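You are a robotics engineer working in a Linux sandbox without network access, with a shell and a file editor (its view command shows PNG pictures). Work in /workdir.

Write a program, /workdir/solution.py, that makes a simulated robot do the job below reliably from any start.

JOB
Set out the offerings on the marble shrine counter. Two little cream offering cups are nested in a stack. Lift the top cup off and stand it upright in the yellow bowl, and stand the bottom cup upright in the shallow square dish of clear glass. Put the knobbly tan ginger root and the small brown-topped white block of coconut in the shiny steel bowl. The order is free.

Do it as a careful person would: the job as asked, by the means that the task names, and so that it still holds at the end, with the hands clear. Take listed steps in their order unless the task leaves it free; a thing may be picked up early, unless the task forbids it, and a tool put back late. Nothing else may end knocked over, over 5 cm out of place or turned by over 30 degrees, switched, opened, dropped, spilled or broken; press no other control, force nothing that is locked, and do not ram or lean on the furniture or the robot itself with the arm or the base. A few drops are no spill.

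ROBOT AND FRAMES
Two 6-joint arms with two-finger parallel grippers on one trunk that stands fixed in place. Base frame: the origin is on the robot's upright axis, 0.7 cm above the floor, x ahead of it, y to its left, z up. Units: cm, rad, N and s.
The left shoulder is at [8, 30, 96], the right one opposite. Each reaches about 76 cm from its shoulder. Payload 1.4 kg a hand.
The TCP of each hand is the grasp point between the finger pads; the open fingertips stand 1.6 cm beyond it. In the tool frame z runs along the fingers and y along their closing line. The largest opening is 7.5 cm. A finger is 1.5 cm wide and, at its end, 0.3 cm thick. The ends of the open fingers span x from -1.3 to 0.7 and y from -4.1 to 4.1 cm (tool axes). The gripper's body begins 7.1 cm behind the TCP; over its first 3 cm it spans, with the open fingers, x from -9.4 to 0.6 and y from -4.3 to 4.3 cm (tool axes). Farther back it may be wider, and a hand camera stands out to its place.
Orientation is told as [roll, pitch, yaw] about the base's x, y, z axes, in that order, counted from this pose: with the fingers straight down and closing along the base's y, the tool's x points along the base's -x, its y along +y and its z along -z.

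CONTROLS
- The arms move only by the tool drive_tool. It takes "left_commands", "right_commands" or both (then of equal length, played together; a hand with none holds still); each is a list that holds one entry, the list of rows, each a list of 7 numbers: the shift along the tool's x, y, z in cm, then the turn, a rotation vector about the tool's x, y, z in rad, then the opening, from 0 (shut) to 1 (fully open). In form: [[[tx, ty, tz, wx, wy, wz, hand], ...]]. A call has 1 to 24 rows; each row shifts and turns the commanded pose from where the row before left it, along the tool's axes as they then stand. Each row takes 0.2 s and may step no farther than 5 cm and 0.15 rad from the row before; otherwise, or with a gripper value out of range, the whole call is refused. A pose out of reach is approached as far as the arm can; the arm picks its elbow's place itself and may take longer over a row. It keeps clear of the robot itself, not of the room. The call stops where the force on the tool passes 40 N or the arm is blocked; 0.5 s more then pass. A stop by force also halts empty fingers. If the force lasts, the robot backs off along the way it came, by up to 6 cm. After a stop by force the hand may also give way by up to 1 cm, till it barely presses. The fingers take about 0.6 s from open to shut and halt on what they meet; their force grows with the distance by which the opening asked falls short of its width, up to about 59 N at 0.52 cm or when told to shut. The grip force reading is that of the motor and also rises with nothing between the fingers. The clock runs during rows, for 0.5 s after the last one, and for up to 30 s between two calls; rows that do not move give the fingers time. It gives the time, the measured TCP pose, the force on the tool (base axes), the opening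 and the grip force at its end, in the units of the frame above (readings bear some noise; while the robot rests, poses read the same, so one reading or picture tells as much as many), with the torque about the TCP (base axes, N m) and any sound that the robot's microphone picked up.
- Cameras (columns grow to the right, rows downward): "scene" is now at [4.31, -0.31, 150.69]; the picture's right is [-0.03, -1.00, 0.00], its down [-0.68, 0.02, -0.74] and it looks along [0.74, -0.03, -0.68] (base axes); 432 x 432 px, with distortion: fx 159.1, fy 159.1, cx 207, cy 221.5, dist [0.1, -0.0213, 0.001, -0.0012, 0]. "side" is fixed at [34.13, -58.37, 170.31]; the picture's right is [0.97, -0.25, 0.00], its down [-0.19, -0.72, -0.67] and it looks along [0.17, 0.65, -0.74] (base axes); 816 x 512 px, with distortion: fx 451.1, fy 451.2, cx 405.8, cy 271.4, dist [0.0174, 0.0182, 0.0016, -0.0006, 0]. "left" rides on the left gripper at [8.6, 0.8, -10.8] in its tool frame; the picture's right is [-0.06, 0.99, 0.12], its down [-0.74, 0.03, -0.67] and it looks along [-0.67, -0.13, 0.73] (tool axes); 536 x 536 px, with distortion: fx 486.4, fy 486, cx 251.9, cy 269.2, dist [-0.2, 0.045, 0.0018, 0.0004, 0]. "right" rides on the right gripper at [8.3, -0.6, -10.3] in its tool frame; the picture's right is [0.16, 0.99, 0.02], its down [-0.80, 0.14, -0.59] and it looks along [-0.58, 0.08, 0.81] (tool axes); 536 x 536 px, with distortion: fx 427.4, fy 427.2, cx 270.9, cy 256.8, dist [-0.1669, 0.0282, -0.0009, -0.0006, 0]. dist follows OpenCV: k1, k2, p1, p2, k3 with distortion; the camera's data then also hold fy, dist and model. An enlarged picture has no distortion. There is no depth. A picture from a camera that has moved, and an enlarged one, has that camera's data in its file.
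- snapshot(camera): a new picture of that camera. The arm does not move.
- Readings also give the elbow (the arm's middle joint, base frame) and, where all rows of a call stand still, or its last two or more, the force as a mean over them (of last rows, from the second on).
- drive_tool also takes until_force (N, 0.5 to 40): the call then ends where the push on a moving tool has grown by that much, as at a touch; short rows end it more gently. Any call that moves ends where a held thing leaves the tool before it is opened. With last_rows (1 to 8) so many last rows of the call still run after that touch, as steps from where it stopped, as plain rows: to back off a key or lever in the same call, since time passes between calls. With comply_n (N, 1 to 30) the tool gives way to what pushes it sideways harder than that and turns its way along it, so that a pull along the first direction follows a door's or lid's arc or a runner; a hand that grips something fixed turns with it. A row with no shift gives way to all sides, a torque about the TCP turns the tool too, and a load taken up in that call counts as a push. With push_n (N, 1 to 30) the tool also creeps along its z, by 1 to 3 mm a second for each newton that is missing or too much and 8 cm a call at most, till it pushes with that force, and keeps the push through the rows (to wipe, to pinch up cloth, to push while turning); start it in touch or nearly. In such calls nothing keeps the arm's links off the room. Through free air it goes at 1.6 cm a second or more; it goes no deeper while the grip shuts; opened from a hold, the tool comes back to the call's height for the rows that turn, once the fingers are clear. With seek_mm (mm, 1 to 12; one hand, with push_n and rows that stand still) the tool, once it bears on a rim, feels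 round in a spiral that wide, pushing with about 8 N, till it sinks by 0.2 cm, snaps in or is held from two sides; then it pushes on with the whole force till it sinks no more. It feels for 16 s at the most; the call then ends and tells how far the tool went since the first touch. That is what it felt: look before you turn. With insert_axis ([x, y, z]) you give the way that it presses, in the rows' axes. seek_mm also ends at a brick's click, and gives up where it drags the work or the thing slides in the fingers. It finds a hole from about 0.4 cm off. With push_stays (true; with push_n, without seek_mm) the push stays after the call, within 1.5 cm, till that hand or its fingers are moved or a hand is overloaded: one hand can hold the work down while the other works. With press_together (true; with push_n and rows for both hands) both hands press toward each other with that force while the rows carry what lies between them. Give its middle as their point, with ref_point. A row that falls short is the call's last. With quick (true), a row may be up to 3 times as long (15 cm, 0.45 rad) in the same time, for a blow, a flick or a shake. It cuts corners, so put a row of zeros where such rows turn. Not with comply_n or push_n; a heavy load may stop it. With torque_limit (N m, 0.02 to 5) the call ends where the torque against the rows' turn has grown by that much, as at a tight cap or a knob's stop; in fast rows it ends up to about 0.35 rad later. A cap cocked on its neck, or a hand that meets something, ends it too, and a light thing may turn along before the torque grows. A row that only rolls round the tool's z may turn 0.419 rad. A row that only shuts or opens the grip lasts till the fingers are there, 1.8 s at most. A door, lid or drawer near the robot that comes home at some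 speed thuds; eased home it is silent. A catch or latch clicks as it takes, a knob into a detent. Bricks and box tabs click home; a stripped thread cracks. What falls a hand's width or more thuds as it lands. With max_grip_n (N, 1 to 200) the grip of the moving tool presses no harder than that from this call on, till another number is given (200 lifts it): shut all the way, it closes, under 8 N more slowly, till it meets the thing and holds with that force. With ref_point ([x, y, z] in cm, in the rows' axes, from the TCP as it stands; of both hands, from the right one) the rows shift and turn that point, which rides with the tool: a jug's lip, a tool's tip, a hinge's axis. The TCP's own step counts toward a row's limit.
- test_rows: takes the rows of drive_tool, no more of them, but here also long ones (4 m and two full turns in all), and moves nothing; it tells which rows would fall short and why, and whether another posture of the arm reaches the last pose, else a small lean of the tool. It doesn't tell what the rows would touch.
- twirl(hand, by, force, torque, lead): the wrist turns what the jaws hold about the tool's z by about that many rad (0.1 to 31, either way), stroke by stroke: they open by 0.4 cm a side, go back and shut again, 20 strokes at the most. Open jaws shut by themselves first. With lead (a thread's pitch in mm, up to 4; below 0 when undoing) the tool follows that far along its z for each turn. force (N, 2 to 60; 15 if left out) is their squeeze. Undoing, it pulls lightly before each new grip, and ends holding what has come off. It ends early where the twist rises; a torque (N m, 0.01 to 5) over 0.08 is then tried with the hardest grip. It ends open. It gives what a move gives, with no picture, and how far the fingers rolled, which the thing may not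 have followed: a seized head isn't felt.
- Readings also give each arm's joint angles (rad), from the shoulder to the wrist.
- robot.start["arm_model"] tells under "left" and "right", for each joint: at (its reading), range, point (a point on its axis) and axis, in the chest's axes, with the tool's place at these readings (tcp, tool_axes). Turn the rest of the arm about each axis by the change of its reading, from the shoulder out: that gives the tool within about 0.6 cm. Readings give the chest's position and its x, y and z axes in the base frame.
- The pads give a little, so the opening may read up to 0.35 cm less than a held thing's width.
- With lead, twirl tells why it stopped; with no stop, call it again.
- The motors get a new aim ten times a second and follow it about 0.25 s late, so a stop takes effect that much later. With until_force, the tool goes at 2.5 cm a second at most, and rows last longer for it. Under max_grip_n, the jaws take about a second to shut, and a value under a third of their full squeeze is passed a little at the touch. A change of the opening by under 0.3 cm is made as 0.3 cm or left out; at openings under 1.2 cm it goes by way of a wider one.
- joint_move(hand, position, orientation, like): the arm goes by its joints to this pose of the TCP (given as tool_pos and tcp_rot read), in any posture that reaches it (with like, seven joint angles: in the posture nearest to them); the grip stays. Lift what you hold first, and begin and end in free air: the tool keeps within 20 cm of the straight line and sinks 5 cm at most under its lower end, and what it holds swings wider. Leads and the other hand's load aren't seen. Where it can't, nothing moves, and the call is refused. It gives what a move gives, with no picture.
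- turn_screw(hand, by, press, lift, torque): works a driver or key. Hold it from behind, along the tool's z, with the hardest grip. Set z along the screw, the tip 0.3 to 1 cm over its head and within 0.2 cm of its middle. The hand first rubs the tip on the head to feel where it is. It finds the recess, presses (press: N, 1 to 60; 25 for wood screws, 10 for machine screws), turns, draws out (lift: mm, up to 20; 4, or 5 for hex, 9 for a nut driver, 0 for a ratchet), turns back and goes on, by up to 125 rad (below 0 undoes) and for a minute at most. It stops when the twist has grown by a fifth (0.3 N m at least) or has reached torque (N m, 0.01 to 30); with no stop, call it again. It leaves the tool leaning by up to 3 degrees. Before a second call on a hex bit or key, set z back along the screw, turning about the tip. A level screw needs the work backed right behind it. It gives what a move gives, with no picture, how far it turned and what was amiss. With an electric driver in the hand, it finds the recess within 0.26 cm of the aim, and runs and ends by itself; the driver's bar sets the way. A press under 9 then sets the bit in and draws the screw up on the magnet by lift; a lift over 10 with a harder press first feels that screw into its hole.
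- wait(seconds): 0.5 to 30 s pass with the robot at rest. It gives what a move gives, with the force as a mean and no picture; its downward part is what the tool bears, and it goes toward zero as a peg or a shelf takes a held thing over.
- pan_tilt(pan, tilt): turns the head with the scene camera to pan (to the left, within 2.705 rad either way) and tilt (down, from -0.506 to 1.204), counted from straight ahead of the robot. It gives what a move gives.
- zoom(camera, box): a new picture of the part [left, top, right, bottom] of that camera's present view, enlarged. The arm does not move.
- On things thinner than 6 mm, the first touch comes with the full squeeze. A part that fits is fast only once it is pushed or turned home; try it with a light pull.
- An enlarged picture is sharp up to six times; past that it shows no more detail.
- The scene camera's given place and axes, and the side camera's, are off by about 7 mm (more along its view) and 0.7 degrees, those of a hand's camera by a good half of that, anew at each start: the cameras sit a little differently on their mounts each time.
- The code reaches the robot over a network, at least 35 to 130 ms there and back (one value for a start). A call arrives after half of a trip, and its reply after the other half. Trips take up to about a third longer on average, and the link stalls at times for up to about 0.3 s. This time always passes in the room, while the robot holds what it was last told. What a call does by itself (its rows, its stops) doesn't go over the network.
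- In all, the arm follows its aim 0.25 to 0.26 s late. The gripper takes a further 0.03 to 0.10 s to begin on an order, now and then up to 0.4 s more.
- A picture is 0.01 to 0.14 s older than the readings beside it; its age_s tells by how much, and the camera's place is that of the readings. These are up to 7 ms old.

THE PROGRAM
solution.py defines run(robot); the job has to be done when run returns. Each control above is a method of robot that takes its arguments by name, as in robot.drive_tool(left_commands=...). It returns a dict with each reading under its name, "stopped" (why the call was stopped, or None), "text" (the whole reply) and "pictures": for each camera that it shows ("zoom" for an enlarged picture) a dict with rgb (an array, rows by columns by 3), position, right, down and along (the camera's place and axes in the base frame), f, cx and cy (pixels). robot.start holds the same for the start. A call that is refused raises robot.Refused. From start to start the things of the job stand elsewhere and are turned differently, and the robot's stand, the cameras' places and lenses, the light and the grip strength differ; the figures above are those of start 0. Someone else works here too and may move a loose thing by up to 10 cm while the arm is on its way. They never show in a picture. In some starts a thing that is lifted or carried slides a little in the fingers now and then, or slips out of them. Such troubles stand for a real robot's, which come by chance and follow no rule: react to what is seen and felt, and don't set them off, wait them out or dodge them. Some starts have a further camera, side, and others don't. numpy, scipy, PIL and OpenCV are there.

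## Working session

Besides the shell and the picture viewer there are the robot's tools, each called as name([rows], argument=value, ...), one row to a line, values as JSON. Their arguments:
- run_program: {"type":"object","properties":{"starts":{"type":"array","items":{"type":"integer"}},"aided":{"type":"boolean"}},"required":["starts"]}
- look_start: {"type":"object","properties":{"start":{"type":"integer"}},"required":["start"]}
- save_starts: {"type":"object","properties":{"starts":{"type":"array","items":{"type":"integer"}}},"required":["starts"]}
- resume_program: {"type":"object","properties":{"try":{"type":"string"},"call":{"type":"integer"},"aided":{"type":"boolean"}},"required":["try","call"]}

Start 0 reads:
time_s: 0.0
left_tool_pos: [30.59, 30.01, 88.45]
left_tcp_rot: [-0.007, -0.003, -0.002]
left_ft_force: [0.0, 0.0, 0.0]
left_wrist_torque: [-0.05, 0.01, 0.03]
left_width: 7.49
left_finger_force: 0.1
left_joint angles: [-0.003, 0.138, 0.0, 2.066, 0.934, 1.564, -0.005]
left_elbow: [11.59, 30.01, 122.19]
right_tool_pos: [39.68, -29.85, 88.39]
right_tcp_rot: [0.005, 0.0, 0.005]
right_ft_force: [-0.4, 0.0, -0.6]
right_wrist_torque: [0.0, 0.03, -0.01]
right_width: 7.49
right_finger_force: 0.0
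right_joint angles: [0.002, 0.468, 0.0, 1.63, 1.045, 1.566, -0.003]
right_elbow: [19.9, -29.97, 119.6]
chest position: [0.0, -0.0, 95.98]
chest axes: [[1.0, 0.0, 0.0], [0.0, 1.0, 0.0], [0.0, 0.0, 1.0]]
head pan, tilt: [-0.035, 0.745]
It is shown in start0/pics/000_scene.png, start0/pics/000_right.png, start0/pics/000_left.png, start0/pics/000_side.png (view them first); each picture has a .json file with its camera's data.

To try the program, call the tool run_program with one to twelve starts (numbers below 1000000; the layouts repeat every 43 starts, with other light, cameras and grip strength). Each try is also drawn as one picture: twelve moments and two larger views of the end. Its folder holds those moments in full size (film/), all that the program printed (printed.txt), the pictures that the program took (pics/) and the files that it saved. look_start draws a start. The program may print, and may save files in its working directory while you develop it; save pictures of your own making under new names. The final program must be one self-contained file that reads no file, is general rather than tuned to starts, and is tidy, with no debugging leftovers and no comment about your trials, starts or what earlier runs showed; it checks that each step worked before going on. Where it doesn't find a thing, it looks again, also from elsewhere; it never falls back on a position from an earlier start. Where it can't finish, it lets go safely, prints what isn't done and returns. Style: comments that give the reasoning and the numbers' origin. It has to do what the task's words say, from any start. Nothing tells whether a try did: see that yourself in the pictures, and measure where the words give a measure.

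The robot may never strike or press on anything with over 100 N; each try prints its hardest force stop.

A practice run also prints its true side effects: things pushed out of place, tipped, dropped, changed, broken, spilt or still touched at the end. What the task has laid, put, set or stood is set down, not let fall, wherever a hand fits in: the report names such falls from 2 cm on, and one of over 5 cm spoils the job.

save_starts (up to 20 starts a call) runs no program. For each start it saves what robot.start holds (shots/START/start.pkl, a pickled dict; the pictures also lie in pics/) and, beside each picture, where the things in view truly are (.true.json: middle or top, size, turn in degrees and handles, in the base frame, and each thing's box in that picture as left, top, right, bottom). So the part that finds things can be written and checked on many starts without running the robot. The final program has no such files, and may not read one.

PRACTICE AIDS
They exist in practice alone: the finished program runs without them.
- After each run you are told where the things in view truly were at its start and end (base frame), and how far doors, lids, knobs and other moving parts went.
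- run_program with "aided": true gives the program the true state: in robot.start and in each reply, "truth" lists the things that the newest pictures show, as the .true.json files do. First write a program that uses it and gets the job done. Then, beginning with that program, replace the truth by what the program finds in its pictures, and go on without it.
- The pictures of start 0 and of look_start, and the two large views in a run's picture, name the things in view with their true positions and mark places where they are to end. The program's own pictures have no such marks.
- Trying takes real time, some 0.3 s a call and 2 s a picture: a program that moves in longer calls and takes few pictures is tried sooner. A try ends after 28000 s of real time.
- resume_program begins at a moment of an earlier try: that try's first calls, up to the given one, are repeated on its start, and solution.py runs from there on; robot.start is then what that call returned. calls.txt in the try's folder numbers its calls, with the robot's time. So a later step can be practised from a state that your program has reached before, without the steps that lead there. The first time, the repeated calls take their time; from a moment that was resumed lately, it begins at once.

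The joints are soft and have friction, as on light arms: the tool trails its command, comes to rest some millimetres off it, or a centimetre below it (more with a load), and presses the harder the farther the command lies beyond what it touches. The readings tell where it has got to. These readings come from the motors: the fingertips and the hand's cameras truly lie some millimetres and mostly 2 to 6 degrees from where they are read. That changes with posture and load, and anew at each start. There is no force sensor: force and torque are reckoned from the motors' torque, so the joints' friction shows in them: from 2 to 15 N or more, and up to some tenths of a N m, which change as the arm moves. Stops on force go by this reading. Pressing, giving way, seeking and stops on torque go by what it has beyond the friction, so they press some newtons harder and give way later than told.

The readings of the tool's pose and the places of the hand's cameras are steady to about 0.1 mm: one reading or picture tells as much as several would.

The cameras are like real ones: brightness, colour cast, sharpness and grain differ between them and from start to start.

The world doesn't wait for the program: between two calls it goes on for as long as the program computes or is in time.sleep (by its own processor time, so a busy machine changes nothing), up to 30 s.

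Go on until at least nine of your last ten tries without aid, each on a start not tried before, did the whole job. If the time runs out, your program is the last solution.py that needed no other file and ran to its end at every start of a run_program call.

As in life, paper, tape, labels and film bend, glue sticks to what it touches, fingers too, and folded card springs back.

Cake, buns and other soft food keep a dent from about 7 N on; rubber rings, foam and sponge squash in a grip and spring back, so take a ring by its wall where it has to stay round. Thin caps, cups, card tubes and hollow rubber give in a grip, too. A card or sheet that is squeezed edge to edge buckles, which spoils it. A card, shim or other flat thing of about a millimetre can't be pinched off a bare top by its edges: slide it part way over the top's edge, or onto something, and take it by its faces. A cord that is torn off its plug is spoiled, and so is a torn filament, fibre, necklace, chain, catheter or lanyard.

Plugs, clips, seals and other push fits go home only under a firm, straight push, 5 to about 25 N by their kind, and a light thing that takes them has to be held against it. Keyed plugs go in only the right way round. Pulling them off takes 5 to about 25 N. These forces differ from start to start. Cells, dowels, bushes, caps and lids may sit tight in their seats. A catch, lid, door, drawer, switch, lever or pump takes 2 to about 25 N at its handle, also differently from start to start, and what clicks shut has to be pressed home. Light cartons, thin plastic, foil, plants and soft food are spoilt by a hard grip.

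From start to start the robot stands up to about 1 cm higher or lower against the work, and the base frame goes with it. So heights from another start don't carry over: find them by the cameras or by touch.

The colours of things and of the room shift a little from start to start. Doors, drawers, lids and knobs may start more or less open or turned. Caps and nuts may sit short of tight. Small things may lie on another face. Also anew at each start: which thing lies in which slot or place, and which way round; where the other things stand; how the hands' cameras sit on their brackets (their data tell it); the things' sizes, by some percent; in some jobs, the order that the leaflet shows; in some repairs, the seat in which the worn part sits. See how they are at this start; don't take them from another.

```bash
cd /workdir; ls -laR . | head -50; cat start0/pics/*.json; nproc; python3 -V; pip list 2>/dev/null
```

```text
.:
total 16
drwxr-xr-x  4 agent agent 4096 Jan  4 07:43 .
drwxr-xr-x 22 root  root  4096 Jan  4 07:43 ..
drwxr-xr-x  2 agent agent 4096 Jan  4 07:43 pics
drwxr-xr-x  3 agent agent 4096 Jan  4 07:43 start0

./pics:
total 8
drwxr-xr-x 2 agent agent 4096 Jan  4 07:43 .
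drwxr-xr-x 4 agent agent 4096 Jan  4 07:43 ..

./start0:
total 12
drwxr-xr-x 3 agent agent 4096 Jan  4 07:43 .
drwxr-xr-x 4 agent agent 4096 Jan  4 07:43 ..
drwxr-xr-x 2 agent agent 4096 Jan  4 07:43 pics

./start0/pics:
total 1392
drwxr-xr-x 2 agent agent   4096 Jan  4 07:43 .
drwxr-xr-x 3 agent agent   4096 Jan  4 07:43 ..
-rw-r--r-- 1 agent agent    267 Jan  1  1970 000_left.json
-rw-r--r-- 1 agent agent 285167 Jan  1  1970 000_left.png
-rw-r--r-- 1 agent agent    276 Jan  1  1970 000_right.json
-rw-r--r-- 1 agent agent 273036 Jan  1  1970 000_right.png
-rw-r--r-- 1 agent agent    271 Jan  1  1970 000_scene.json
-rw-r--r-- 1 agent agent 236548 Jan  1  1970 000_scene.png
-rw-r--r-- 1 agent agent    269 Jan  1  1970 000_side.json
-rw-r--r-- 1 agent agent 601562 Jan  1  1970 000_side.png
{"position": [21.97, 30.84, 99.1], "right": [0.0659, 0.9901, -0.1241], "down": [0.7396, 0.0351, 0.6721], "along": [0.6698, -0.1361, -0.73], "f": 486.4, "cx": 251.9, "cy": 269.2, "fy": 486.0, "dist": [-0.2, 0.045, 0.0018, 0.0004, 0], "model": "radial", "age_s": 0.106}{"position": [31.18, -30.58, 98.65], "right": [-0.1677, 0.9857, -0.0099], "down": [0.797, 0.1415, 0.5872], "along": [0.5803, 0.0906, -0.8093], "f": 427.4, "cx": 270.9, "cy": 256.8, "fy": 427.2, "dist": [-0.1669, 0.0282, -0.0009, -0.0006, 0], "model": "radial", "age_s": 0.095}{"position": [4.31, -0.31, 150.69], "right": [-0.0347, -0.9994, 0.0], "down": [-0.6771, 0.0235, -0.7355], "along": [0.7351, -0.0255, -0.6775], "f": 159.1, "cx": 207.0, "cy": 221.5, "fy": 159.1, "dist": [0.1, -0.0213, 0.001, -0.0012, 0], "model": "radial", "age_s": 0.103}{"position": [34.13, -58.37, 170.31], "right": [0.9675, -0.2531, 0.0], "down": [-0.1874, -0.7166, -0.6719], "along": [0.17, 0.65, -0.7407], "f": 451.1, "cx": 405.8, "cy": 271.4, "fy": 451.2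, "dist": [0.0174, 0.0182, 0.0016, -0.0006, 0], "model": "radial", "age_s": 0.1}2
Python 3.13.15
```

View /workdir/start0/pics/000_scene.png

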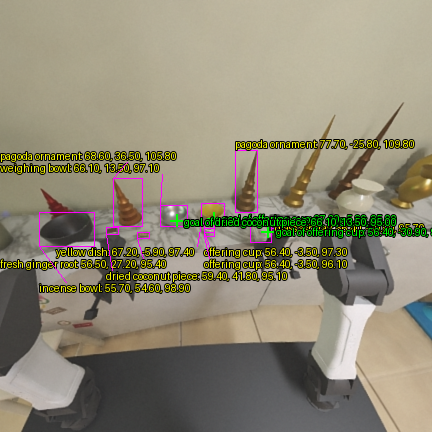

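View /workdir/start0/pics/000_right.png

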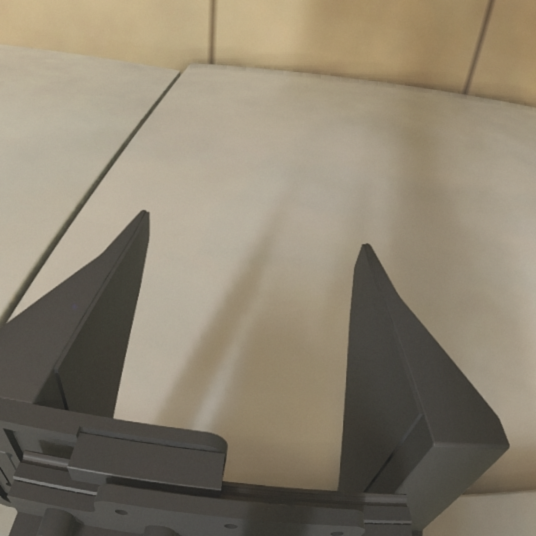

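View /workdir/start0/pics/000_left.png

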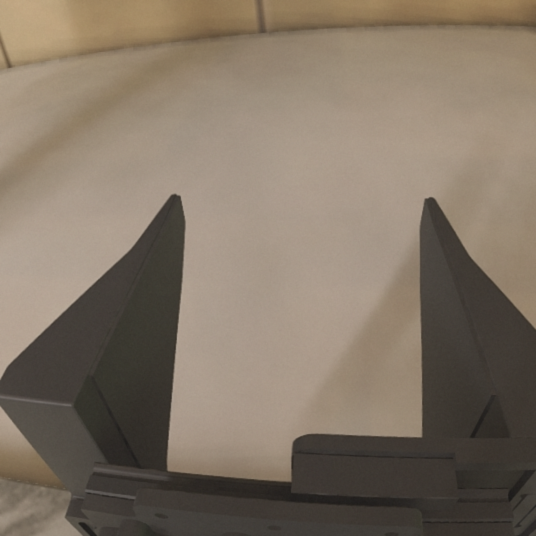

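View /workdir/start0/pics/000_side.png

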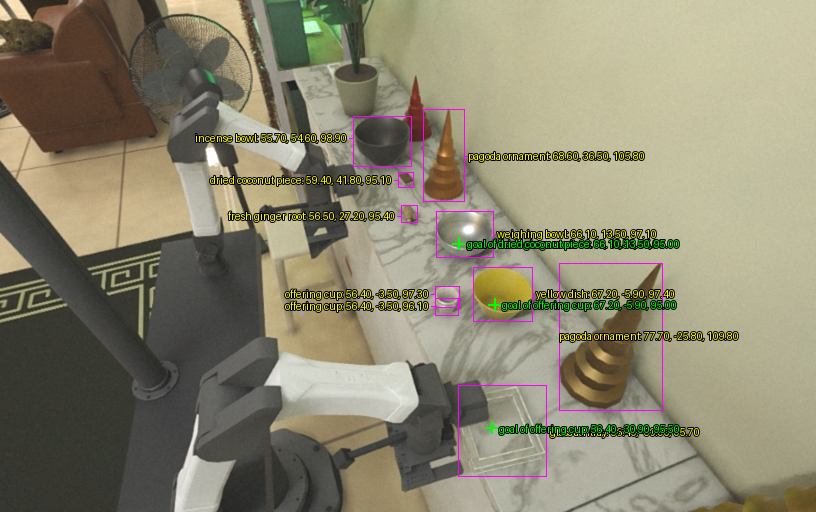

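save_starts(starts=[0,1,2,3,4,5,6,7,8,9,10,11,12,13,14,15,16,17,18,19])

```text
shots/0: start.pkl, pics/000_scene.true.json, pics/000_right.true.json, pics/000_left.true.json, pics/000_side.true.json
shots/1: start.pkl, pics/000_scene.true.json, pics/000_right.true.json, pics/000_left.true.json, pics/000_side.true.json
shots/2: start.pkl, pics/000_scene.true.json, pics/000_right.true.json, pics/000_left.true.json, pics/000_side.true.json
shots/3: start.pkl, pics/000_scene.true.json, pics/000_right.true.json, pics/000_left.true.json, pics/000_side.true.json
shots/4: start.pkl, pics/000_scene.true.json, pics/000_right.true.json, pics/000_left.true.json, pics/000_side.true.json
shots/5: start.pkl, pics/000_scene.true.json, pics/000_right.true.json, pics/000_left.true.json, pics/000_side.true.json
shots/6: start.pkl, pics/000_scene.true.json, pics/000_right.true.json, pics/000_left.true.json, pics/000_side.true.json
shots/7: start.pkl, pics/000_scene.true.json, pics/000_right.true.json, pics/000_left.true.json, pics/000_side.true.json
shots/8: start.pkl, pics/000_scene.true.json, pics/000_right.true.json, pics/000_left.true.json, pics/000_side.true.json
shots/9: start.pkl, pics/000_scene.true.json, pics/000_right.true.json, pics/000_left.true.json, pics/000_side.true.json
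shots/10: start.pkl, pics/000_scene.true.json, pics/000_right.true.json, pics/000_left.true.json, pics/000_side.true.json
shots/11: start.pkl, pics/000_scene.true.json, pics/000_right.true.json, pics/000_left.true.json, pics/000_side.true.json
shots/12: start.pkl, pics/000_scene.true.json, pics/000_right.true.json, pics/000_left.true.json, pics/000_side.true.json
shots/13: start.pkl, pics/000_scene.true.json, pics/000_right.true.json, pics/000_left.true.json, pics/000_side.true.json
shots/14: start.pkl, pics/000_scene.true.json, pics/000_right.true.json, pics/000_left.true.json, pics/000_side.true.json
shots/15: start.pkl, pics/000_scene.true.json, pics/000_right.true.json, pics/000_left.true.json, pics/000_side.true.json
shots/16: start.pkl, pics/000_scene.true.json, pics/000_right.true.json, pics/000_left.true.json, pics/000_side.true.json
shots/17: start.pkl, pics/000_scene.true.json, pics/000_right.true.json, pics/000_left.true.json, pics/000_side.true.json
shots/18: start.pkl, pics/000_scene.true.json, pics/000_right.true.json, pics/000_left.true.json, pics/000_side.true.json
shots/19: start.pkl, pics/000_scene.true.json, pics/000_right.true.json, pics/000_left.true.json, pics/000_side.true.json
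```

```bash
cd /workdir; ls -R shots/0; cat shots/0/pics/*true.json; python3 -c "
import pickle
d=pickle.load(open('shots/0/start.pkl','rb'))
for k,v in d.items():
    if k!='pictures': print(k,v)
for k,v in d['pictures'].items(): print(k,{a:(b if a!='rgb' else b.shape) for a,b in v.items()})
import cv2,scipy,numpy;print(cv2.__version__,scipy.__version__,numpy.__version__)
"; python3 -c "import matplotlib, sys; print(matplotlib.__version__)"; python3 -c "import torch"; python3 -c "import sklearn"; free -g; which gcc g++ cc
```

```text
shots/0:
pics
start.pkl

shots/0/pics:
000_left.json
000_left.png
000_left.true.json
000_right.json
000_right.png
000_right.true.json
000_scene.json
000_scene.png
000_scene.true.json
000_side.json
000_side.png
000_side.true.json
{"time_s": 0.0, "things": [{"name": "offering cup", "centre": [56.4, -3.5, 97.3], "size": [4.8, 4.6, 3.6], "yaw": -174.0, "tilt": 0, "foot_top_z": [95.5, 99.1]}, {"name": "yellow dish", "centre": [67.2, -5.9, 97.4], "size": [12.0, 11.4, 6.1], "yaw": 78.0, "tilt": 0, "foot_top_z": [94.3, 100.5]}, {"name": "offering cup", "centre": [56.4, -3.5, 96.1], "size": [4.8, 4.6, 3.6], "yaw": -174.0, "tilt": 0, "foot_top_z": [94.3, 97.9]}, {"name": "glass ashtray", "centre": [56.4, -30.9, 95.7], "size": [11.9, 11.9, 2.6], "yaw": 178.0, "tilt": 0, "foot_top_z": [94.3, 97.0]}, {"name": "fresh ginger root", "centre": [56.5, 27.2, 95.4], "size": [6.0, 3.8, 2.2], "yaw": -103.0, "tilt": 0, "foot_top_z": [94.3, 96.5]}, {"name": "weighing bowl", "centre": [66.1, 13.5, 97.1], "size": [13.2, 12.6, 5.6], "yaw": -99.0, "tilt": 0, "foot_top_z": [94.3, 99.9]}, {"name": "dried coconut piece", "centre": [59.4, 41.8, 95.1], "size": [4.1, 2.9, 1.6], "yaw": -78.0, "tilt": 0, "foot_top_z": [94.3, 95.9]}, {"name": "incense bowl", "centre": [55.7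, 54.6, 98.9], "size": [16.0, 15.2, 9.1], "yaw": -175.0, "tilt": 0, "foot_top_z": [94.3, 103.4]}, {"name": "pagoda ornament", "centre": [68.6, 36.5, 105.8], "size": [11.3, 11.3, 23.0], "yaw": -175.0, "tilt": 0, "foot_top_z": [94.3, 117.3]}, {"name": "pagoda ornament", "centre": [77.7, -25.8, 109.8], "size": [11.9, 11.9, 31.0], "yaw": -127.0, "tilt": 0, "foot_top_z": [94.3, 125.3]}]}{"time_s": 0.0, "things": [{"name": "offering cup", "centre": [56.4, -3.5, 97.3], "size": [4.8, 4.6, 3.6], "yaw": -174.0, "tilt": 0, "foot_top_z": [95.5, 99.1]}, {"name": "yellow dish", "centre": [67.2, -5.9, 97.4], "size": [12.0, 11.4, 6.1], "yaw": 78.0, "tilt": 0, "foot_top_z": [94.3, 100.5]}, {"name": "offering cup", "centre": [56.4, -3.5, 96.1], "size": [4.8, 4.6, 3.6], "yaw": -174.0, "tilt": 0, "foot_top_z": [94.3, 97.9]}, {"name": "glass ashtray", "centre": [56.4, -30.9, 95.7], "size": [11.9, 11.9, 2.6], "yaw": 178.0, "tilt": 0, "foot_top_z": [94.3, 97.0]}, {"name": "fresh ginger root", "centre": [56.5, 27.2, 95.4], "size": [6.0, 3.8, 2.2], "yaw": -103.0, "tilt": 0, "foot_top_z": [94.3, 96.5]}, {"name": "weighing bowl", "centre": [66.1, 13.5, 97.1], "size": [13.2, 12.6, 5.6], "yaw": -99.0, "tilt": 0, "foot_top_z": [94.3, 99.9]}, {"name": "dried coconut piece", "centre": [59.4, 41.8, 95.1], "size": [4.1, 2.9, 1.6], "yaw": -78.0, "tilt": 0, "foot_top_z": [94.3, 95.9]}, {"name": "incense bowl", "centre": [55.7, 54.6, 98.9], "size": [16.0, 15.2, 9.1], "yaw": -175.0, "tilt": 0, "foot_top_z": [94.3, 103.4]}, {"name": "pagoda ornament", "centre": [68.6, 36.5, 105.8], "size": [11.3, 11.3, 23.0], "yaw": -175.0, "tilt": 0, "foot_top_z": [94.3, 117.3]}, {"name": "pagoda ornament", "centre": [77.7, -25.8, 109.8], "size": [11.9, 11.9, 31.0], "yaw": -127.0, "tilt": 0, "foot_top_z": [94.3, 125.3]}]}{"time_s":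 0.0, "things": [{"name": "offering cup", "centre": [56.4, -3.5, 97.3], "size": [4.8, 4.6, 3.6], "yaw": -174.0, "tilt": 0, "foot_top_z": [95.5, 99.1], "box": [204, 223, 214, 232]}, {"name": "yellow dish", "centre": [67.2, -5.9, 97.4], "size": [12.0, 11.4, 6.1], "yaw": 78.0, "tilt": 0, "foot_top_z": [94.3, 100.5], "box": [201, 203, 224, 223]}, {"name": "offering cup", "centre": [56.4, -3.5, 96.1], "size": [4.8, 4.6, 3.6], "yaw": -174.0, "tilt": 0, "foot_top_z": [94.3, 97.9], "box": [204, 228, 214, 236]}, {"name": "glass ashtray", "centre": [56.4, -30.9, 95.7], "size": [11.9, 11.9, 2.6], "yaw": 178.0, "tilt": 0, "foot_top_z": [94.3, 97.0], "box": [250, 219, 271, 242]}, {"name": "fresh ginger root", "centre": [56.5, 27.2, 95.4], "size": [6.0, 3.8, 2.2], "yaw": -103.0, "tilt": 0, "foot_top_z": [94.3, 96.5], "box": [137, 232, 149, 238]}, {"name": "weighing bowl", "centre": [66.1, 13.5, 97.1], "size": [13.2, 12.6, 5.6], "yaw": -99.0, "tilt": 0, "foot_top_z": [94.3, 99.9], "box": [160, 205, 187, 226]}, {"name": "dried coconut piece", "centre": [59.4, 41.8, 95.1], "size": [4.1, 2.9, 1.6], "yaw": -78.0, "tilt": 0, "foot_top_z": [94.3, 95.9], "box": [106, 227, 118, 234]}, {"name": "incense bowl", "centre": [55.7, 54.6, 98.9], "size": [16.0, 15.2, 9.1], "yaw": -175.0, "tilt": 0, "foot_top_z": [94.3, 103.4], "box": [39, 212, 94, 246]}, {"name": "pagoda ornament", "centre": [68.6, 36.5, 105.8], "size": [11.3, 11.3, 23.0], "yaw": -175.0, "tilt": 0, "foot_top_z": [94.3, 117.3], "box": [113, 178, 142, 226]}, {"name": "pagoda ornament", "centre": [77.7, -25.8, 109.8], "size": [11.9, 11.9, 31.0], "yaw": -127.0, "tilt": 0, "foot_top_z": [94.3, 125.3], "box": [235, 150, 257, 212]}]}{"time_s": 0.0, "things": [{"name": "offering cup", "centre": [56.4, -3.5, 97.3], "size": [4.8, 4.6, 3.6], "yaw":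 -174.0, "tilt": 0, "foot_top_z": [95.5, 99.1], "box": [435, 286, 459, 307]}, {"name": "yellow dish", "centre": [67.2, -5.9, 97.4], "size": [12.0, 11.4, 6.1], "yaw": 78.0, "tilt": 0, "foot_top_z": [94.3, 100.5], "box": [473, 267, 532, 321]}, {"name": "offering cup", "centre": [56.4, -3.5, 96.1], "size": [4.8, 4.6, 3.6], "yaw": -174.0, "tilt": 0, "foot_top_z": [94.3, 97.9], "box": [435, 298, 458, 315]}, {"name": "glass ashtray", "centre": [56.4, -30.9, 95.7], "size": [11.9, 11.9, 2.6], "yaw": 178.0, "tilt": 0, "foot_top_z": [94.3, 97.0], "box": [458, 385, 546, 476]}, {"name": "fresh ginger root", "centre": [56.5, 27.2, 95.4], "size": [6.0, 3.8, 2.2], "yaw": -103.0, "tilt": 0, "foot_top_z": [94.3, 96.5], "box": [401, 205, 417, 222]}, {"name": "weighing bowl", "centre": [66.1, 13.5, 97.1], "size": [13.2, 12.6, 5.6], "yaw": -99.0, "tilt": 0, "foot_top_z": [94.3, 99.9], "box": [436, 211, 493, 257]}, {"name": "dried coconut piece", "centre": [59.4, 41.8, 95.1], "size": [4.1, 2.9, 1.6], "yaw": -78.0, "tilt": 0, "foot_top_z": [94.3, 95.9], "box": [398, 172, 413, 187]}, {"name": "incense bowl", "centre": [55.7, 54.6, 98.9], "size": [16.0, 15.2, 9.1], "yaw": -175.0, "tilt": 0, "foot_top_z": [94.3, 103.4], "box": [353, 116, 411, 166]}, {"name": "pagoda ornament", "centre": [68.6, 36.5, 105.8], "size": [11.3, 11.3, 23.0], "yaw": -175.0, "tilt": 0, "foot_top_z": [94.3, 117.3], "box": [423, 109, 464, 201]}, {"name": "pagoda ornament", "centre": [77.7, -25.8, 109.8], "size": [11.9, 11.9, 31.0], "yaw": -127.0, "tilt": 0, "foot_top_z": [94.3, 125.3], "box": [559, 263, 662, 410]}]}stopped None
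text time_s: 0.0
left_tool_pos: [30.59, 30.01, 88.45]
left_tcp_rot: [-0.007, -0.003, -0.002]
left_ft_force: [0.0, 0.0, 0.0]
left_wrist_torque: [-0.05, 0.01, 0.03]
left_width: 7.49
left_finger_force: 0.1
left_joint angles: [-0.003, 0.138, 0.0, 2.066, 0.934, 1.564, -0.005]
left_elbow: [11.59, 30.01, 122.19]
right_tool_pos: [39.68, -29.85, 88.39]
right_tcp_rot: [0.005, 0.0, 0.005]
right_ft_force: [-0.4, 0.0, -0.6]
right_wrist_torque: [0.0, 0.03, -0.01]
right_width: 7.49
right_finger_force: 0.0
right_joint angles: [0.002, 0.468, 0.0, 1.63, 1.045, 1.566, -0.003]
right_elbow: [19.9, -29.97, 119.6]
chest position: [0.0, -0.0, 95.98]
chest axes: [[1.0, 0.0, 0.0], [0.0, 1.0, 0.0], [0.0, 0.0, 1.0]]
head pan, tilt: [-0.035, 0.745]
time_s 0.0
left_tool_pos [30.59, 30.01, 88.45]
left_tcp_rot [-0.007, -0.003, -0.002]
left_ft_force [0.0, 0.0, 0.0]
left_wrist_torque [-0.05, 0.01, 0.03]
left_width 7.49
left_finger_force 0.1
left_joint angles [-0.003, 0.138, 0.0, 2.066, 0.934, 1.564, -0.005]
left_elbow [11.59, 30.01, 122.19]
right_tool_pos [39.68, -29.85, 88.39]
right_tcp_rot [0.005, 0.0, 0.005]
right_ft_force [-0.4, 0.0, -0.6]
right_wrist_torque [0.0, 0.03, -0.01]
right_width 7.49
right_finger_force 0.0
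right_joint angles [0.002, 0.468, 0.0, 1.63, 1.045, 1.566, -0.003]
right_elbow [19.9, -29.97, 119.6]
chest position [0.0, -0.0, 95.98]
chest axes [[1.0, 0.0, 0.0], [0.0, 1.0, 0.0], [0.0, 0.0, 1.0]]
head pan, tilt [-0.035, 0.745]
arm_model {'left': {'at': [-0.00384, 0.13718, 0.0, 2.06647, 0.93393, 1.56451, -0.00506], 'range': [[-2.58309, 3.01942], [-1.53589, 2.05949], [0.0, 0.0], [0.03491, 3.05433], [-1.53589, 1.53589], [0.03491, 3.10669], [-2.05949, 2.05949]], 'point': [[6.0, 30.0, -4.09], [8.0, 30.01, 0.0], [8.0, 30.01, 0.0], [11.61, 30.02, 26.15], [34.91, 30.11, 16.5], [38.9, 30.13, 9.12], [34.96, 30.09, 5.57]], 'axis': [[0.0, 0.0, -1.0], [-0.0039, 1.0, 0.0], [0.0, 0.0, 0.0], [-0.0039, 1.0, 0.0], [-0.0039, 1.0, 0.0], [1.0, 0.0039, 0.0041], [-0.0042, 0.0063, 1.0]], 'slides': [False, False, False, False, False, False, False], 'tcp': [30.61, 30.01, -7.55], 'tool_axes': [[-1.0, 0.0012, -0.0042], [0.0012, 1.0, -0.0063], [0.0042, -0.0063, -1.0]]}, 'right': {'at': [0.00227, 0.46775, 0.0, 1.62979, 1.04475, 1.56504, -0.00384], 'range': [[-2.58309, 3.01942], [-1.53589, 2.05949], [0.0, 0.0], [0.03491, 3.05433], [-1.53589, 1.53589], [0.03491, 3.10669], [-2.05949, 2.05949]], 'point': [[6.0, -30.0, -4.09], [8.0, -29.99, 0.0], [8.0, -29.99, 0.0], [19.9, -29.97, 23.56], [44.1, -29.91, 16.44], [48.04, -29.91, 9.04], [44.09, -29.9, 5.51]], 'axis': [[0.0, 0.0, 1.0], [-0.0022, 1.0, 0.0], [0.0, 0.0, 0.0], [-0.0022, 1.0, 0.0], [-0.0022, 1.0, 0.0], [-1.0, -0.0022, 0.0007], [-0.0007, 0.0057, -1.0]], 'slides': [False, False, False, False, False, False, False], 'tcp': [39.68, -29.85, -7.59], 'tool_axes': [[-1.0, -0.006, 0.0006], [-0.006, 1.0, 0.0057], [-0.0007, 0.0057, -1.0]]}}
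scene {'position': array([  4.31,  -0.31, 150.69]), 'right': array([-0.0347, -0.9994,  0.    ]), 'down': array([-0.6771,  0.0235, -0.7355]), 'along': array([ 0.7351, -0.0255, -0.6775]), 'f': 159.1, 'cx': 207.0, 'cy': 221.5, 'fy': 159.1, 'dist': array([ 0.1   , -0.0213,  0.001 , -0.0012,  0.    ]), 'model': 'radial', 'age_s': 0.103, 'rgb': (432, 432, 3)}
right {'position': array([ 31.18, -30.58,  98.65]), 'right': array([-0.1677,  0.9857, -0.0099]), 'down': array([0.797 , 0.1415, 0.5872]), 'along': array([ 0.5803,  0.0906, -0.8093]), 'f': 427.4, 'cx': 270.9, 'cy': 256.8, 'fy': 427.2, 'dist': array([-0.1669,  0.0282, -0.0009, -0.0006,  0.    ]), 'model': 'radial', 'age_s': 0.095, 'rgb': (536, 536, 3)}
left {'position': array([21.97, 30.84, 99.1 ]), 'right': array([ 0.0659,  0.9901, -0.1241]), 'down': array([0.7396, 0.0351, 0.6721]), 'along': array([ 0.6698, -0.1361, -0.73  ]), 'f': 486.4, 'cx': 251.9, 'cy': 269.2, 'fy': 486.0, 'dist': array([-0.2   ,  0.045 ,  0.0018,  0.0004,  0.    ]), 'model': 'radial', 'age_s': 0.106, 'rgb': (536, 536, 3)}
side {'position': array([ 34.13, -58.37, 170.31]), 'right': array([ 0.9675, -0.2531,  0.    ]), 'down': array([-0.1874, -0.7166, -0.6719]), 'along': array([ 0.17  ,  0.65  , -0.7407]), 'f': 451.1, 'cx': 405.8, 'cy': 271.4, 'fy': 451.2, 'dist': array([ 0.0174,  0.0182,  0.0016, -0.0006,  0.    ]), 'model': 'radial', 'age_s': 0.1, 'rgb': (512, 816, 3)}
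4.12.0 1.16.1 2.3.5
               total        used        free      shared  buff/cache   available
Mem:               3           0           3           0           0           3
Swap:              0           0           0Traceback (most recent call last):
  File "<string>", line 1, in <module>
    import matplotlib, sys; print(matplotlib.__version__)
    ^^^^^^^^^^^^^^^^^^^^^^
ModuleNotFoundError: No module named 'matplotlib'
Traceback (most recent call last):
  File "<string>", line 1, in <module>
    import torch
ModuleNotFoundError: No module named 'torch'
Traceback (most recent call last):
  File "<string>", line 1, in <module>
    import sklearn
ModuleNotFoundError: No module named 'sklearn'
which: no gcc in (/usr/local/sbin:/usr/local/bin:/usr/sbin:/usr/bin:/sbin:/bin)
which: no g++ in (/usr/local/sbin:/usr/local/bin:/usr/sbin:/usr/bin:/sbin:/bin)
which: no cc in (/usr/local/sbin:/usr/local/bin:/usr/sbin:/usr/bin:/sbin:/bin)
```

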